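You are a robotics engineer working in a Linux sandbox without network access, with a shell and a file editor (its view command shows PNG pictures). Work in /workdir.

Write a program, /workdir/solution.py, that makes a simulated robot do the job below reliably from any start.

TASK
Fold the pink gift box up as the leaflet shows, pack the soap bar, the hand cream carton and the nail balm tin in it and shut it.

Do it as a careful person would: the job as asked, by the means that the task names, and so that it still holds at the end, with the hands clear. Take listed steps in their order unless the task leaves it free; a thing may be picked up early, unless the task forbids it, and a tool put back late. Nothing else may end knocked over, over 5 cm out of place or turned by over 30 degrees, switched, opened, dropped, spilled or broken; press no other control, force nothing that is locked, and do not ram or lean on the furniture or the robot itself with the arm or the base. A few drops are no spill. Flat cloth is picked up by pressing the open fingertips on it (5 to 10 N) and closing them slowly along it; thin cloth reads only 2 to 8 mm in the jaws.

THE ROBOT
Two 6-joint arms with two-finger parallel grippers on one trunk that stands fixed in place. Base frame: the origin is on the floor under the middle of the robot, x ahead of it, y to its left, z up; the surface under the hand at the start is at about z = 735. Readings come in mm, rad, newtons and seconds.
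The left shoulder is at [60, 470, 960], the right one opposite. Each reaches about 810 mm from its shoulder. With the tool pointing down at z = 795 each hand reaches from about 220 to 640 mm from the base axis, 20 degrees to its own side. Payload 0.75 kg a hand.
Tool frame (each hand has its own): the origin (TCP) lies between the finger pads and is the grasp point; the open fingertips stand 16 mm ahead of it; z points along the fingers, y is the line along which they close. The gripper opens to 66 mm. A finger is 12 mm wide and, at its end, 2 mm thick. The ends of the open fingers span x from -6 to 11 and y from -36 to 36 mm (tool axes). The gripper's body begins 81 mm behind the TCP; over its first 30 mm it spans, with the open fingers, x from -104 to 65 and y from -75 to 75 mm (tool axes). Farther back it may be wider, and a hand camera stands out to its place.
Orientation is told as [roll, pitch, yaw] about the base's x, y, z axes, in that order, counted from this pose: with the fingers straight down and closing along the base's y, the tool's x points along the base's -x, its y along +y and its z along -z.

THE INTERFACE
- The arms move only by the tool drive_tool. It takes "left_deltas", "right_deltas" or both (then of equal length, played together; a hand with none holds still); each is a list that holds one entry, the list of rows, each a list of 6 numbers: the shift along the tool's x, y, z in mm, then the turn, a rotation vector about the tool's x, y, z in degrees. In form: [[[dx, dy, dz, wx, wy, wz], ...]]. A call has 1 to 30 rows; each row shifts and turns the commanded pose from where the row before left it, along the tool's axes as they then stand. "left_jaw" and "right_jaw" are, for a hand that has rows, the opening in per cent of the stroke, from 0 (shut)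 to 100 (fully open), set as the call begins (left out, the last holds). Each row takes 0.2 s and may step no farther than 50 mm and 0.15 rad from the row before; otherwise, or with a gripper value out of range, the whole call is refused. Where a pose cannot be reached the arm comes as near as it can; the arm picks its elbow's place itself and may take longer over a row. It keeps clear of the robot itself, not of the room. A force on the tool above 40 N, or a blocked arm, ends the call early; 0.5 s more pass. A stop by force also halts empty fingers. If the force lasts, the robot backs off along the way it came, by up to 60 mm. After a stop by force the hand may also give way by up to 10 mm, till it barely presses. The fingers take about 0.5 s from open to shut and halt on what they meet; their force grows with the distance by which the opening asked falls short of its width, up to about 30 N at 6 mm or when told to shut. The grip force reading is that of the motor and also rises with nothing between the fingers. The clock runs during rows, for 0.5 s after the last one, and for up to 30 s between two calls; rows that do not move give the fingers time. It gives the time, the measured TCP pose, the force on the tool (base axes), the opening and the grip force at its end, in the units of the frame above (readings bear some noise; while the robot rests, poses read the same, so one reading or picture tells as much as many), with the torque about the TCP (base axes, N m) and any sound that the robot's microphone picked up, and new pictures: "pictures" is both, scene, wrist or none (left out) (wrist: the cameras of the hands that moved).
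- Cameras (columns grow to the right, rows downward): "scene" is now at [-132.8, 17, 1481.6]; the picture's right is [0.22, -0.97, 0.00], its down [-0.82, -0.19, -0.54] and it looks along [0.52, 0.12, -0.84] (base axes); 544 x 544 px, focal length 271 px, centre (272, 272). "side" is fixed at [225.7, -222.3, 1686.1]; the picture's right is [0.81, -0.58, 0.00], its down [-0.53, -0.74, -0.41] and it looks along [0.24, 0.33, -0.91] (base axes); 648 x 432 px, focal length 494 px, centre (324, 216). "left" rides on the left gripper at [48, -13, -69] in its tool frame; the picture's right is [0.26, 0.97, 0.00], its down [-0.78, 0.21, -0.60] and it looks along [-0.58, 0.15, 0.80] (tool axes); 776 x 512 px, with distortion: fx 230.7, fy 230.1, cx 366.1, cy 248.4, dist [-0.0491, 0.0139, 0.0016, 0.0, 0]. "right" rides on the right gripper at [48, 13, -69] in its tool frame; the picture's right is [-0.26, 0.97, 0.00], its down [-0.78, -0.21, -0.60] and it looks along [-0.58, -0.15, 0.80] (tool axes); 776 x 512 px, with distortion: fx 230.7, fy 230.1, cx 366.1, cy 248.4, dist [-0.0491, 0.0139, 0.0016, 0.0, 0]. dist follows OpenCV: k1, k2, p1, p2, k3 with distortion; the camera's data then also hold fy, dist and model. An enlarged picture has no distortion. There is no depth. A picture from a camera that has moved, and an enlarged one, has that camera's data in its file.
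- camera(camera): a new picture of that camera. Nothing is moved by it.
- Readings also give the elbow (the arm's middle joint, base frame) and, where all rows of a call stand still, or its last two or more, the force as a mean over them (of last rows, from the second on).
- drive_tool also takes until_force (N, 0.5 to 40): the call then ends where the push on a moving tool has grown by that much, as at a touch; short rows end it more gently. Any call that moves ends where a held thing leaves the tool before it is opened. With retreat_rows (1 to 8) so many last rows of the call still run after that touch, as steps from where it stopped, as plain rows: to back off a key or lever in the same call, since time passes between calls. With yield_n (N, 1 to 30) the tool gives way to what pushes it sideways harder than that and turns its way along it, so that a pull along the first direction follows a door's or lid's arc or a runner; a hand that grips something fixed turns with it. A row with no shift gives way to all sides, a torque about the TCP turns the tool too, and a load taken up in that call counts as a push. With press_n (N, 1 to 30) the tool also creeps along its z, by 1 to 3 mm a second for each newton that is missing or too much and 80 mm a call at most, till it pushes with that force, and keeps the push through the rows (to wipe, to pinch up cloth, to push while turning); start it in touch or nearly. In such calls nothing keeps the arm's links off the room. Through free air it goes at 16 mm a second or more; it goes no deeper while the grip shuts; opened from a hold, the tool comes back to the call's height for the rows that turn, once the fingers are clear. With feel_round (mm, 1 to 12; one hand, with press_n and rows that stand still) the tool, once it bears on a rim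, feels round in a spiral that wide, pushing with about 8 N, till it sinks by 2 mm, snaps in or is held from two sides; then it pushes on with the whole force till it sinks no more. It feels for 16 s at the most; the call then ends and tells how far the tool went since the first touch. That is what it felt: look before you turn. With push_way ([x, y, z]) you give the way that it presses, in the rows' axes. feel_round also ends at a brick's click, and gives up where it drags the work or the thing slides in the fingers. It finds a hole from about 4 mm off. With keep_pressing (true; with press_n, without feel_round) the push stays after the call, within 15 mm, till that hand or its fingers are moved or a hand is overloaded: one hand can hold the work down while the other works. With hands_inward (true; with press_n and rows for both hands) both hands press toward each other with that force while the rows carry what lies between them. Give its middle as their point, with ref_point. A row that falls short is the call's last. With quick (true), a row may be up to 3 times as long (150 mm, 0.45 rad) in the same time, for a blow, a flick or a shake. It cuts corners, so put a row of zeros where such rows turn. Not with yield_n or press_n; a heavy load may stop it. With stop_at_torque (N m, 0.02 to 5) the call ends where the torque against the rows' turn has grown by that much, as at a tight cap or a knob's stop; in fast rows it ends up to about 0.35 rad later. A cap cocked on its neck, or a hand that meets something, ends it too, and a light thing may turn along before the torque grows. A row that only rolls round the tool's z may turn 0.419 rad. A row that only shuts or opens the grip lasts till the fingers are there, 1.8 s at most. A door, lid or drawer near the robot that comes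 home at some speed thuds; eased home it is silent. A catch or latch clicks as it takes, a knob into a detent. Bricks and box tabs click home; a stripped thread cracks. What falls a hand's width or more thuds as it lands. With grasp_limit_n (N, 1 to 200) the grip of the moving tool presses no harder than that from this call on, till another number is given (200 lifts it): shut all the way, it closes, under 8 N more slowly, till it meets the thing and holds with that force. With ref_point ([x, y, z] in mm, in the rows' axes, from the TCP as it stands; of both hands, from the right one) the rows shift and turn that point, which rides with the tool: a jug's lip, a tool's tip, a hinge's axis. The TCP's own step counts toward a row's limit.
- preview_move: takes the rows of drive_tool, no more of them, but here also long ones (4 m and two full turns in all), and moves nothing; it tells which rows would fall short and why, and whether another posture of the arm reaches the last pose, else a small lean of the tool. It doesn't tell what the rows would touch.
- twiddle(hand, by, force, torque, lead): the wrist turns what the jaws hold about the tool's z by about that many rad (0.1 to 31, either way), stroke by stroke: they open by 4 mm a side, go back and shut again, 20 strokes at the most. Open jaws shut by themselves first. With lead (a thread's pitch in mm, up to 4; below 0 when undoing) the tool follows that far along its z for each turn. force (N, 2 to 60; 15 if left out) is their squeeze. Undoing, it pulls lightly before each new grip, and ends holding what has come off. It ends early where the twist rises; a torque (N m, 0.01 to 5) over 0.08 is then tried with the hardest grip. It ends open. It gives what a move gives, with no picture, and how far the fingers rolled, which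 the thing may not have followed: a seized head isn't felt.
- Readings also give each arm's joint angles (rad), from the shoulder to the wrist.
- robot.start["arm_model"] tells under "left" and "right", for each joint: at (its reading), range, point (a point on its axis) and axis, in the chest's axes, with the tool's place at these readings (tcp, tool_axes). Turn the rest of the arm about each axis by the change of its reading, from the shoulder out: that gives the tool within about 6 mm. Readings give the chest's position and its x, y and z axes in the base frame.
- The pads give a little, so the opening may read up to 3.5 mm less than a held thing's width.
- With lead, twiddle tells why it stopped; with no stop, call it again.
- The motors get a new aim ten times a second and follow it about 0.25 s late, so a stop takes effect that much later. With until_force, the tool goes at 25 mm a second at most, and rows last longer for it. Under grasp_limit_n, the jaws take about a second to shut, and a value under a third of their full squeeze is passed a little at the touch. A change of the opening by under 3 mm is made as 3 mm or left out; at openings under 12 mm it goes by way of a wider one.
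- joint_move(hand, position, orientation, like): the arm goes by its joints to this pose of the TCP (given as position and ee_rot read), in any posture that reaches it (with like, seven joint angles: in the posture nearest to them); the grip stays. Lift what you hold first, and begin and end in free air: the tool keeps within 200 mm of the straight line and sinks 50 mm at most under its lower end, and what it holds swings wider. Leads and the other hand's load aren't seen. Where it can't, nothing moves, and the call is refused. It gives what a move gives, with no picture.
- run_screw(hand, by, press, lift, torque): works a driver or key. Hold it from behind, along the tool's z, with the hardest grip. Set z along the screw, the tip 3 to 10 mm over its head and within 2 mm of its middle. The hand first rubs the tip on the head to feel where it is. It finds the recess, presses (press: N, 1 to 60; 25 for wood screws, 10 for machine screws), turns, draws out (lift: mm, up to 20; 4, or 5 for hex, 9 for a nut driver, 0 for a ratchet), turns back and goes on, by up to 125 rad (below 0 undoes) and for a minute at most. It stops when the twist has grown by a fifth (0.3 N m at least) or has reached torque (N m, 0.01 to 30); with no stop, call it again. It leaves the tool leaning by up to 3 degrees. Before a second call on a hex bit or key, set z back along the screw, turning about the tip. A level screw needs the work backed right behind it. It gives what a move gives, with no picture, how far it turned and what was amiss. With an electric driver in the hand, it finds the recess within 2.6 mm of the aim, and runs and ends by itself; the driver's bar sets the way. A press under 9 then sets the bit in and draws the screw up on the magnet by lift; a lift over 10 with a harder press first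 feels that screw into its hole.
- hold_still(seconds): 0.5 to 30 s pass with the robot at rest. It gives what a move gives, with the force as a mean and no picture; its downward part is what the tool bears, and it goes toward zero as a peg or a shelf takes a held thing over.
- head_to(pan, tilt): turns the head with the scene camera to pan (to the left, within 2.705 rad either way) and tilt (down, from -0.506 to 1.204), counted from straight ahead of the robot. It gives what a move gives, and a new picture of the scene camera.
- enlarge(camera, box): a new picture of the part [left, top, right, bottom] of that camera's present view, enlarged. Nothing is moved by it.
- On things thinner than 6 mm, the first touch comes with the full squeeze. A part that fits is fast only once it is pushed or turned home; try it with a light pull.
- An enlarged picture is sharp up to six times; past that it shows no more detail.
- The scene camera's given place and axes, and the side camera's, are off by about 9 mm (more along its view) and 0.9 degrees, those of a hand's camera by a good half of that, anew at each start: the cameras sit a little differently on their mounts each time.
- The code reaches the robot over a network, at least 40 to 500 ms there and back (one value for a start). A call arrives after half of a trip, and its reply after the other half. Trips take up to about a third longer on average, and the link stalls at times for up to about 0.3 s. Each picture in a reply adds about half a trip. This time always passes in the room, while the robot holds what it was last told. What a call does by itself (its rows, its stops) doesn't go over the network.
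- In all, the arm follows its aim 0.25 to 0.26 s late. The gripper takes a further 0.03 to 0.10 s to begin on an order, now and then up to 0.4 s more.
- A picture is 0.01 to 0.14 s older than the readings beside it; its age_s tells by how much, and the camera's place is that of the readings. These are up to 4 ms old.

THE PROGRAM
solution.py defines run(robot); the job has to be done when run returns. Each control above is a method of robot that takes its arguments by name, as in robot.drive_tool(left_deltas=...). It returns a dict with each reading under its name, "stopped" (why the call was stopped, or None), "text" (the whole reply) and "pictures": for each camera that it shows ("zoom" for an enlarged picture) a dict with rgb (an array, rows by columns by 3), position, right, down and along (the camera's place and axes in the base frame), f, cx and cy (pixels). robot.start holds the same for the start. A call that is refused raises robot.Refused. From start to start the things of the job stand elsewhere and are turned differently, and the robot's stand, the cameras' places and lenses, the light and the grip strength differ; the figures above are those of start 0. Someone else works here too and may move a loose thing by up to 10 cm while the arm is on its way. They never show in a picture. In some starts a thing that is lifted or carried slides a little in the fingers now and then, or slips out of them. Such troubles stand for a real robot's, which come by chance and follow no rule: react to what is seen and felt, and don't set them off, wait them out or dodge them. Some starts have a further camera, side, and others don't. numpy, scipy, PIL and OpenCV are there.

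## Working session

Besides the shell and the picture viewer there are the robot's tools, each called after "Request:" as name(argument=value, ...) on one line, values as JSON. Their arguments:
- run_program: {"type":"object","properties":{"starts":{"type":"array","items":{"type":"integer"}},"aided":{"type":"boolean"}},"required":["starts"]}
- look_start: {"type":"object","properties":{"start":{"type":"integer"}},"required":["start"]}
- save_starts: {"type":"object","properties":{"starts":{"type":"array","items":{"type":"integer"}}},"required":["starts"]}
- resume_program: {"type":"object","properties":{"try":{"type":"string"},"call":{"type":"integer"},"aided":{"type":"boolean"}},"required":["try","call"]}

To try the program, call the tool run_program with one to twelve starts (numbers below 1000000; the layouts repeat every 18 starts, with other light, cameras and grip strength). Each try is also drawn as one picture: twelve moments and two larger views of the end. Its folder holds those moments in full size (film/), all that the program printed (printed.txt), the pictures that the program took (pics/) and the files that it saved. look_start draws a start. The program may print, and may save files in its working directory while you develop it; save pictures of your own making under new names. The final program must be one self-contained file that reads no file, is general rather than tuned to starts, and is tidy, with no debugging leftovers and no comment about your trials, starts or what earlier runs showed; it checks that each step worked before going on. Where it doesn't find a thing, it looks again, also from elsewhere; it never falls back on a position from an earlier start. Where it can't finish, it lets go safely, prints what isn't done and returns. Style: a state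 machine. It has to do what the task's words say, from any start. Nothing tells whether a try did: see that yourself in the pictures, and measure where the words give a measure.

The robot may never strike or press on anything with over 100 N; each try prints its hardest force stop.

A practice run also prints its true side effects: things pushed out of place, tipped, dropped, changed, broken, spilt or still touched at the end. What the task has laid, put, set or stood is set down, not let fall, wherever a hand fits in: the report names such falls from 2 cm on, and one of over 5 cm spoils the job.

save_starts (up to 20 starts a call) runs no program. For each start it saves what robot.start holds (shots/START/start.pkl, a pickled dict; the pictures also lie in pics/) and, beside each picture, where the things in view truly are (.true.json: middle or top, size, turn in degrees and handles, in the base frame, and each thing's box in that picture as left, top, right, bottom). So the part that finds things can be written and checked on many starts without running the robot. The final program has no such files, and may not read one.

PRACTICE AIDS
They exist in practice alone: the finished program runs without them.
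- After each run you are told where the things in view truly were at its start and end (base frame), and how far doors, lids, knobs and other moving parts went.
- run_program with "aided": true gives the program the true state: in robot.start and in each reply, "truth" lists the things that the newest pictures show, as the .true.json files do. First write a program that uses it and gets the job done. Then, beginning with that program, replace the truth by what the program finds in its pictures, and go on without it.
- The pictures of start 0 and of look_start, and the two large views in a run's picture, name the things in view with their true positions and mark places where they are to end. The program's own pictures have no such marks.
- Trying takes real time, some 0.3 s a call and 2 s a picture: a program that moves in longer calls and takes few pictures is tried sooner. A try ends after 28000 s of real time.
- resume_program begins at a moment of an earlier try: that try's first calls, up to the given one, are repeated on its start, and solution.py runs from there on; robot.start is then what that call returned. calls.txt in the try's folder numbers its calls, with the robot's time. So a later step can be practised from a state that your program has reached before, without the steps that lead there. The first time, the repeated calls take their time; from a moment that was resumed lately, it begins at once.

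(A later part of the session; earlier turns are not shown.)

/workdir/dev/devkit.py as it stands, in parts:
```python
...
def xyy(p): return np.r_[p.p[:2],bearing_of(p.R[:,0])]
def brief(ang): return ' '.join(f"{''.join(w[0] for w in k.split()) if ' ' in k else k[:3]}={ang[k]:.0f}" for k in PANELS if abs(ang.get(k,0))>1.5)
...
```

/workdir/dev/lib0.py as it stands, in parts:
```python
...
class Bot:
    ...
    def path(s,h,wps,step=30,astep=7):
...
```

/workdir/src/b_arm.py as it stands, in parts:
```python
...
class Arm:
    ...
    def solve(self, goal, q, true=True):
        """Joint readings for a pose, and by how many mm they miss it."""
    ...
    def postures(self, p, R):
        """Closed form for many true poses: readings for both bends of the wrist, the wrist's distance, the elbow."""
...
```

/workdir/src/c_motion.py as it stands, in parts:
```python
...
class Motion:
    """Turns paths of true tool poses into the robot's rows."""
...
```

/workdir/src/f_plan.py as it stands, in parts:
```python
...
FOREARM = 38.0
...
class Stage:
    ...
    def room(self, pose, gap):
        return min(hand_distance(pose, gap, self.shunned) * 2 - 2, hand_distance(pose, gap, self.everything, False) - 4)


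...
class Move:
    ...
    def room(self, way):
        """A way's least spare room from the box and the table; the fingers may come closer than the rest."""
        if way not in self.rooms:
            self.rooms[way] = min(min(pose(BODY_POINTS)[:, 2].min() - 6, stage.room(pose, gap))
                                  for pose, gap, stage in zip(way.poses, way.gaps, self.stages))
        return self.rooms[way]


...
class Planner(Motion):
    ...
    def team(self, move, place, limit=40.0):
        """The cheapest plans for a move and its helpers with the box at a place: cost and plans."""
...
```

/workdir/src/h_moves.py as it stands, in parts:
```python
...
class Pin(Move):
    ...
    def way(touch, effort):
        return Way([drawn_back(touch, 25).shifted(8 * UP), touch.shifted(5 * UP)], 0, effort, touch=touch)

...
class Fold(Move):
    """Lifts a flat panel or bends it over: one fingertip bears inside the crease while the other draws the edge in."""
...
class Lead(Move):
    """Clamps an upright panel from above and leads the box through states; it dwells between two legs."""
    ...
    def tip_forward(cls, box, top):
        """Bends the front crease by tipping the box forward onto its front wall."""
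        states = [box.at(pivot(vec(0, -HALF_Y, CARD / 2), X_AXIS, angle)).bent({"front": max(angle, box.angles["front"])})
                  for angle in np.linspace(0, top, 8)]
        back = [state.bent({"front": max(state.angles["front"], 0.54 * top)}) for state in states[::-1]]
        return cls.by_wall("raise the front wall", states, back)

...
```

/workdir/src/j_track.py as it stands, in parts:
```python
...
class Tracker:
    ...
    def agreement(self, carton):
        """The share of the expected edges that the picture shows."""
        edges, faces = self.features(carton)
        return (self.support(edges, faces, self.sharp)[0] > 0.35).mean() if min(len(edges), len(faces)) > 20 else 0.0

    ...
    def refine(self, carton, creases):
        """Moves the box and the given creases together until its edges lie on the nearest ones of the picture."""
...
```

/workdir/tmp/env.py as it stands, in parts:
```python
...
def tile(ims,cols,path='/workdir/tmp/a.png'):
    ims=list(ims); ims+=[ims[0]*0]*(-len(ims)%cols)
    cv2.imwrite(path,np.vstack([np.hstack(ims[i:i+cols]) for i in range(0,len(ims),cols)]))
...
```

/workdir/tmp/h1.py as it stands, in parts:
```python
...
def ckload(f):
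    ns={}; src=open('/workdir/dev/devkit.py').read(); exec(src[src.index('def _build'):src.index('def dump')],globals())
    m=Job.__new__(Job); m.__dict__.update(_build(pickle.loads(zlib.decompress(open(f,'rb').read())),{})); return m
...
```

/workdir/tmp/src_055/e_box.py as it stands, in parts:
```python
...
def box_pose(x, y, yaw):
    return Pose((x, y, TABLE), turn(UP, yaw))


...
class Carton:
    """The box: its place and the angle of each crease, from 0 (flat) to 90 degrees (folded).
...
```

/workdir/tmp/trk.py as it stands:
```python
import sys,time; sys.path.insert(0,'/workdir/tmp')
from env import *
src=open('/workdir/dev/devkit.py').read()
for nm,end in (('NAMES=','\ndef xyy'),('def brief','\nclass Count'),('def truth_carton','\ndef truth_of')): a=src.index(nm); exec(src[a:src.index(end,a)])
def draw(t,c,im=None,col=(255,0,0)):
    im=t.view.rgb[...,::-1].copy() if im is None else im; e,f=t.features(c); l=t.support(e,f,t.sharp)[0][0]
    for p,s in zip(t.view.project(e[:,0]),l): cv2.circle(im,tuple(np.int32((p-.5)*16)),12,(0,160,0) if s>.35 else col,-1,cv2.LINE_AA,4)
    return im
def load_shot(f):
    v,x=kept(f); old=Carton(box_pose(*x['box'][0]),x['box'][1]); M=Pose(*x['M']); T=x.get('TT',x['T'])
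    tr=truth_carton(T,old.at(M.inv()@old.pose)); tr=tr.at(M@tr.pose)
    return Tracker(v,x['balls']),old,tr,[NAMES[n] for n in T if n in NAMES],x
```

```bash
cd /workdir && cat > tmp/x8.py <<'EOF'
from h1 import *
from trk import load_shot,brief,draw
Motion.say=lambda *a:None
ims=[]
for f in sorted(glob.glob('/workdir/runs/070_start79/look_06[5-9]*.pkl'))[:2]+sorted(glob.glob('/workdir/runs/070_start77/look_056*.pkl'))[:1]:
    t,old,tr,names,x=load_shot(f); print(f[-13:],brief(tr.angles),'%.2f'%t.agreement(t.refine(tr,[])))
    ims.append(cv2.resize(draw(t,Carton(box_pose(*x['best'][0]),x['best'][1])),(420,420),interpolation=cv2.INTER_AREA))
tile(ims,3)
j=ckload('/workdir/runs/070_start77/ck_fold_wings_and_flap_482.pkl'); m=Fold(j.box,'left wing',162,34); c,(p,)=j.team(m,j.carton.pose); arm=p.arm
np.set_printoptions(precision=2); print(p.path,arm.limits.T,arm.postures(np.array([q.p for q in p.poses]),np.array([q.R for q in p.poses]))[1])
m.inset=12.1
for g in (66,50,38,28):
    pose=p.place@m.pose(p.way,35,g); print(g,arm.postures(pose.p,pose.R)[1],*arm.solve(pose,p.path[-1]))
j=ckload('/workdir/runs/070_start79/ck_fold_front_wall_633.pkl'); m=Lead.tip_forward(j.box,66); c,(p,)=j.team(m,j.carton.pose)
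print(p.way.grip,[round(st.room(q,g)) for st,q,g in zip(m.stages,p.way.poses,p.way.gaps)],[round(cdist(b[-7:],p.place(st.everything)).min()-FOREARM) for b,st in zip(p.bulk,m.stages)],p.path[8],xyy(p.place))
EOF
cd tmp; python3 x8.py; sed -n 1,92p ../src/f_plan.py; cat ../src/d_finger.py
```

```text
look_0658.pkl fro=36 bac=8 lef=86 lfe=85 lbe=86 rig=82 rfe=86 rbe=87 0.74
look_0685.pkl fro=26 bac=7 lef=86 lfe=84 lbe=86 rig=84 rfe=86 rbe=87 0.69
look_0561.pkl fro=90 rim=90 inn=90 bac=34 lef=90 lfe=90 lbe=87 lw=35 rig=90 rfe=90 rbe=88 0.73
[[ 0.6   0.57  1.59 -0.21  0.95  1.32]
 [ 0.6   0.69  1.6  -0.24  0.82  1.37]
 [ 0.65  0.86  1.26 -0.28  1.28  1.33]
 [ 0.68  1.13  0.78 -0.35  1.77  1.23]] [[-3.05 -1.82  0.03 -3.05 -1.83 -3.05]
 [ 3.05  1.22  3.11  3.05  2.2   3.05]] [467.67 465.33 525.21 581.97]
66 580.1737399690364 [ 0.68  1.13  0.79 -0.35  1.76  1.23] 0.0055682995409078746
50 586.6311684382486 [ 0.68  1.17  0.71 -0.35  1.8   1.22] 0.04379867213056991
38 591.4989832691168 [ 0.69  1.21  0.64 -0.35  1.82  1.22] 0.0076795292235202735
28 595.5712776229034 [ 0.69  1.22  0.58 -0.35  1.85  1.21] 15.381753795442242
('right', (122, 0), array([-1., -0., -0.]), 50, -1) [32, 13, 13, 13, 13, 13, 13, 13, 13, 13, 13, 32] [165, 126, 126, 126, 126, 126, 126, 95, 45, 45, 126, 165] [ 0.82  0.9   0.97 -0.16  1.49 -0.76] [362.62 205.23 -11.32]


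# ---------------------------------------------------------------- clearance and the choice of postures

class Solid:
    """A convex body."""

    def __init__(self, corners):
        self.corners = np.array(corners, float)
        self.planes = np.unique(ConvexHull(self.corners).equations.round(5), axis=0)

    def distances(self, points):
        return (points @ self.planes[:, :3].T + self.planes[:, 3]).max(-1)

    def distance(self, points):
        return self.distances(points).min(initial=FAR)

    def edge_points(self, step):
        on = np.abs(self.corners @ self.planes[:, :3].T + self.planes[:, 3]) < 0.02
        return np.vstack([np.linspace(a, b, 2 + int(np.linalg.norm(b - a) / step))
                          for i, a in enumerate(self.corners) for j, b in enumerate(self.corners[:i])
                          if (on[i] & on[j]).sum() > 1])


def block(xs, ys, zs):
    return Solid([(x, y, z) for x in xs for y in ys for z in zs])


FAR = 60.0
FINGER = Solid(np.vstack([finger_corners(1, 0, 65), finger_corners(1, 0, 65)[4:] - (0, 0, 32)]))
BODY = [block((-32, 32), (-76, 76), (-125, -80)), block((-38, 38), (-38, 38), (-235, -80)),
        block((25, 66), (-30, 30), (-105, -62)), block((-118, -30), (-33, 33), (-142, -88))]
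BODY_POINTS = np.vstack([part.edge_points(16) for part in BODY])
FINGER_POINTS = FINGER.edge_points(10)
DECK, DECK_FRONT = 843.0, 190.0
PLATFORM = block((-400, DECK_FRONT), (-620, 620), (DECK - 60, DECK))
FOREARM = 38.0
BALLS = np.array([(3, 1, 6, 12), (3, 4, -16, 18), (0, 10, -44, 26), (3, -1, 6, 12), (3, -4, -16, 18), (0, -10, -44, 26),
                  (0, 52, -100, 34), (0, -52, -100, 34), (0, 0, -100, 44), (45, 0, -84, 35), (-55, 0, -115, 38),
                  (-92, 0, -115, 38), (0, 0, -150, 44), (0, 0, -200, 44)], float)
RADII = np.r_[BALLS[:, 3], [FOREARM] * 6]


def balls(p, R, gap, elbow):
    """The middles of the balls that cover a hand and its forearm, for one pose or for many."""
    spread = np.sign(BALLS[:, 1]) * (np.arange(len(BALLS)) < 6) * np.asarray(gap, float)[..., None] / 2
    hand = p[..., None, :] + (BALLS[:, :3] + spread[..., None] * vec(0, 1, 0)) @ R.swapaxes(-1, -2)
    wrist = hand[..., -1:, :]
    return np.concatenate([hand, wrist + (elbow[..., None, :] - wrist) * np.linspace(1 / 6, 1, 6)[:, None]], -2)


def apart(one, other):
    """The room between two arms, each given by one or more sets of balls."""
    gaps = cdist(one.reshape(-1, 3), other.reshape(-1, 3)) - np.resize(RADII, other.size // 3)
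    return (gaps.min(1) - np.resize(RADII, one.size // 3)).min()


@lru_cache(None)
def hand_points(gap):
    finger = FINGER_POINTS + (0, gap / 2, 0)
    return np.vstack([finger, finger * (1, -1, 1), BODY_POINTS])


def hand_distance(pose, gap, points, fingers=True):
    """How far points are from the hand's body and, if asked, from its fingers."""
    local = (points - pose.p) @ pose.R
    local[:, 1] = np.abs(local[:, 1])
    local = local[(np.abs(local - (-25, 0, -110)) < (125, 105, 155)).all(1)]
    distance = min(part.distance(local) for part in BODY)
    return min(distance, FINGER.distance(local - (0, gap / 2, 0))) if fingers else distance


class Stage:
    """A moment of a move: all points that the hand's body has to miss, and those that its fingers have to miss too."""

    def __init__(self, everything, shunned=None):
        self.everything = everything
        self.shunned = everything if shunned is None else shunned

    @classmethod
    def of(cls, carton, touch=()):
        return cls(carton.points(), carton.points([name for name in PANELS if name not in touch]))

    def room(self, pose, gap):
        return min(hand_distance(pose, gap, self.shunned) * 2 - 2, hand_distance(pose, gap, self.everything, False) - 4)


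def swept(moments):
    """Of the box's points at several moments, those that move."""
    return np.array(moments)[:, np.ptp(moments, axis=0).max(1) > 1].reshape(-1, 3)




# ---------------------------------------------------------------- fingers in the hand cameras

def finger_corners(finger, gap=FULL_GAP, length=34.0):
    """Corners of the last `length` mm of a finger (+1 or -1) in the tool frame, the tip's four first."""
    tip = [(x, y, 0) for y in (-0.42, 1.29) for x in (-1.37, 8.33)]
    flare = [(-0.35, 0.095), (0.24, 0.095), (-0.377, 0.43), (0.206, 0.43)]
    root = [(x + dx * length, y + dy * length, -length) for (x, y, _), (dx, dy) in zip(tip, flare)]
    return (np.array(tip + root) + (0, gap / 2, 16)) * (1, finger, 1)


def steepest(profile, offsets):
    """Per row: the height and the interpolated place of the profile's peak."""
    best = profile.argmax(1)
    rows, k = np.arange(len(best)), np.clip(best, 1, profile.shape[1] - 2)
    before, peak, after = profile[rows, k - 1], profile[rows, k], profile[rows, k + 1]
    fine = np.clip(0.5 * (before - after) / np.minimum(before - 2 * peak + after, -1e-9), -1, 1)
    return np.where(best == k, peak, 0), offsets[k] + fine * (offsets[1] - offsets[0])


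def find_mount(picture, sign):
    """The hand camera's pose in the tool frame, from the outline of the open fingers."""
    along = unit(vec(-0.5778, 0.153 * sign, 0.8017))
    right = unit(cross(cross(along, vec(0.256 * sign, 0.9667, 0)), along))
    nominal = Pose((47.5, -12.6 * sign, -69.4), np.c_[right, cross(along, right), along])
    view, x = View(picture, nominal), np.zeros(6)
    for radius in (36, 24, 12, 6, 3, 3):
        pose, points, normals = nominal.nudged(x), [], []
        for corners in (finger_corners(1), finger_corners(-1)):
            uv = view.project(corners, pose)
            hull = ConvexHull(uv).vertices
            for a, b in zip(hull, np.roll(hull, -1)):
                length = np.linalg.norm(uv[b] - uv[a])
                if min(a, b) < 4 and length > 5:
                    for share in np.linspace(2 / length, 1 - 2 / length, int(min(12, length / 2.5))):
                        points.append(corners[a] + (corners[b] - corners[a]) * share)
                        normals.append((uv[b] - uv[a])[::-1] * (1, -1) / length)
        points, normals = np.array(points), np.array(normals)
        offsets = np.arange(-radius - 3, radius + 3.1, 0.5)
        uv = view.project(points, pose)
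        light = view.sample(view.light, uv[:, None] + offsets[:, None] * normals[:, None])
        rise, shift = steepest((light[:, 8:-4] - light[:, 4:-8]) * (light[:, :-12] < 100), offsets[6:-6])
        seen = rise > 20
        edges = uv + shift[:, None] * normals

        def misfit(x):
            across = ((view.project(points, nominal.nudged(x)) - edges) * normals).sum(1)
            return np.r_[across[seen], x[:3] / 10, x[3:] / 0.015]
        fit = least_squares(misfit, x, loss="soft_l1" if radius > 6 else "cauchy", f_scale=max(0.5, radius / 8),
                            x_scale=[1, 1, 1, 0.005, 0.005, 0.005])
        x = fit.x
    return nominal.nudged(x), (np.abs(fit.fun[:-6]) < 0.7).sum() / len(points)
```

View /workdir/tmp/a.png

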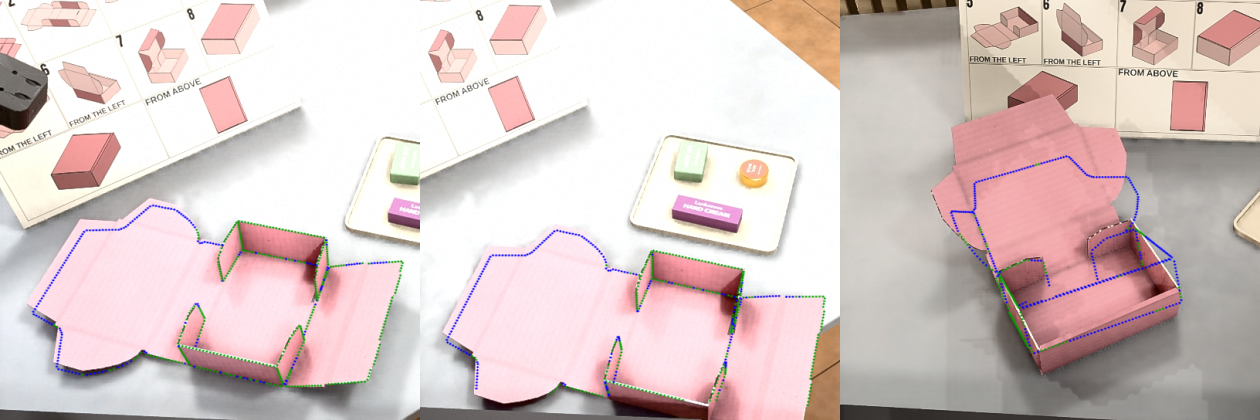

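```bash
cd /workdir && for s in 75 77 80; do grep -B5 -A2 "HALT.*passed its limit" runs/070_start$s/out.txt | grep -v TROUBLE | cut -c1-130; echo; done; sed -n '/pack the nail\|nail balm tin [lr]/,$p' runs/070_start71/out.txt | grep -v "scene hand\|scene soap" | cut -c1-130 | head -34; grep -h -A3 "raise the front wall [lr]" runs/0{60,66,70}*/out.txt | grep -oE "\[-?0\.[0-9 ]* +-?0\.[0-9 ]*\]$|0\.[0-9]+ fro=[0-9]+" | tr '\n' ' '
```

```text
stroke 8.3 0 59.8 60.2
stroke 8.3 18.3 55.6 55.8
stroke 8.3 29.9 50.3 49.5
stroke 8.3 34 48.0 46.0
stroke 8.3 34 48.0 45.5
HALT 105 stopped in row 4 (right hand): the force on the tool passed its limit at 40 N (the readings are from after the stop); the
  -> moved [-7.3 -2.8  0.6] 0.98 rig=36 | err [ 0.4  0.2 -0.2] rig=5

stroke 7.7 18.1 55.1 50.1
stroke 7.7 32.0 48.6 48.2
stroke 7.7 34 47.5 47.9
stroke 7.7 34 47.5 46.8
stroke 7.7 34 47.5 46.2
HALT 178 stopped in row 5 (right hand): the force on the tool passed its limit at 40 N (the readings are from after the stop); the
  -> moved [-15.  -1.   0.] 0.91 rig=30 | err [-0.5 -0.1 -0.1] 

level -0.4 -0.1
stroke 9.4 0 60.9 61.4
stroke 9.4 18.8 56.5 60.7
stroke 9.4 30.6 51.0 52.6
stroke 9.4 34 49.1 47.3
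HALT 209 stopped in row 3 (left hand): the force on the tool passed its limit at 40 N (the readings are from after the stop); the 
  -> moved [-10.8   2.3  -2.6] 0.83 rig=26 | err [-1.1 -0.  -0.3] 

pack the nail balm tin costs 0.1
   936 t=1824 cpu=122 pack the nail balm tin right 0.1 {} [50  2 11] [-0.1  0. ]
     hand nail 1.00 moved [0.5 0.3 0. ] err [0.7 0.1 0. ] 0 0
     gripped gap 39.4 F [ 1.1 -1.5  0.7]
    hover 426 0.62 [-0.3 -0.  -0. ] err [-0.3  0.8 -0.1]
     hand nail 0.65 in box [  49.     1.9 -179.7] moved [ 0.7 -0.9  0. ] err [ 2.   2.5 -1.8] 0 1
     seated gap 39.4 F [ 1.5 -0.1  1.4]
  -> moved [-0.3 -0.  -0.1] 0.72  | err [ 0.1  0.7 -0.2] 
     scene nail 0.25 in box [  53.9   -1.1 -171.2] err [-0.8 -1.  -0.5] 0 0
     scene nail 0.21 in box [53.7 -1.  76.7] err [-0.7 -0.9 -0.5] 0 0
     hand nail 0.17 moved [-4.3 -8.2  0. ] err [-111.9 -165.1   -2. ] 0 0
     hand nail 0.15 moved [-1.3 -2.9  0. ] err [-125.  -131.8   -2. ] 0 0
     hand nail 0.09 moved [-1.2  2.8  0. ] err [-148.8 -102.1   -2. ] 0 0
     hand nail 0.17 moved [-2.6 -4.3  0. ] err [-114.2 -153.2   -2. ] 0 0
search nail balm tin [ 232. -142.    0.] 0.28
     hand nail 0.19 moved [2.6 5.1 0. ] err [ -93.  -159.9   -2. ] 0 0
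TROUBLE 1006 the nail balm tin is nowhere to be seen
  -> moved [ 0.1  0.  -0.1] 0.71  | err [ 0.2  0.7 -0.4] bac=-4
     scene nail 0.23 in box [  53.6   -0.9 -174.7] err [-0.7 -0.8 -0.5] 0 0
     scene nail 0.24 in box [53.7 -1.  75.9] err [-0.7 -1.  -0.5] 0 0
     hand nail 0.14 moved [-3.9 -6.5  0. ] err [-111.5 -163.5   -2. ] 0 0
     hand nail 0.15 moved [-5.5 -5.7  0. ] err [-129.1 -134.6   -2. ] 0 0
     hand nail 0.08 moved [-3.4 -2.7  0. ] err [-147.  -103.6   -2. ] 0 0
     hand nail 0.47 in box [51.7  0.3 94.8] moved [ 3.7 -1.8  1.5] err [ 0.1  1.3 -0.5] 0 0
shut the lid costs inf
station [339. 172. -44.] 0.0 5.8 0.0 1664
station [339. 140. -44.] 0.0 4.5 0.0 1664
   1036 t=1959 cpu=135 move the box left 0.0 {} [-86   0  37] [0. 0.]
    hover 433 0.69 [ 0.  -0.   0.1] err [-0.1  0.8 -0.2]
  -> moved [ 1.6 -2.1  0. ] 0.79 bac=38 | err [1.  0.8 0.2] 
     scene nail 0.19 in box [52.  -0.1 76.6] err [ 1.7 -0.8 -0.5] 0 0
     scene nail 0.16 in box [51.7  0.3 37. ] err [ 1.8 -0.3 -0.5] 0 0
     hand nail 0.14 moved [-0.2 -8.   0. ] err [-158.6 -244.1   -2. ] 0 0
search nail balm tin [184. -66.   0.] 0.35
0.86 fro=37 0.82 fro=35 0.85 fro=37 0.85 fro=36 0.86 fro=36 [-0.1 -0.8] 0.89 fro=36 [-0.1 -0.6] 0.84 fro=37 0.83 fro=36 [-0.  -0.6] 0.85 fro=36 0.77 fro=36 0.85 fro=37 [-0.  -0.6] 0.84 fro=38 0.86 fro=37 0.85 fro=35 0.85 fro=37 [-0.1 -0.8] 0.93 fro=36 [-0.2 -0.6] 0.89 fro=37 0.91 fro=37 0.83 fro=36 [-0.1 -0.8] 0.91 fro=36 [-0.  -0.8] 0.86 fro=36 [-0.1 -0.6] 0.89 fro=37 [-0.  -0.6] 0.83 fro=36 0.88 fro=35 0.85 fro=37 [-0.3  0. ] 0.89 fro=37 [-0.2  0. ] 0.89 fro=38 [-0.2  0. ] 0.89 fro=36 0.83 fro=37 [-0.2  0. ] 0.88 fro=37 [-0.1 -0.8] 0.67 fro=26 [-0.3 -0.8] 0.90 fro=37 
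```

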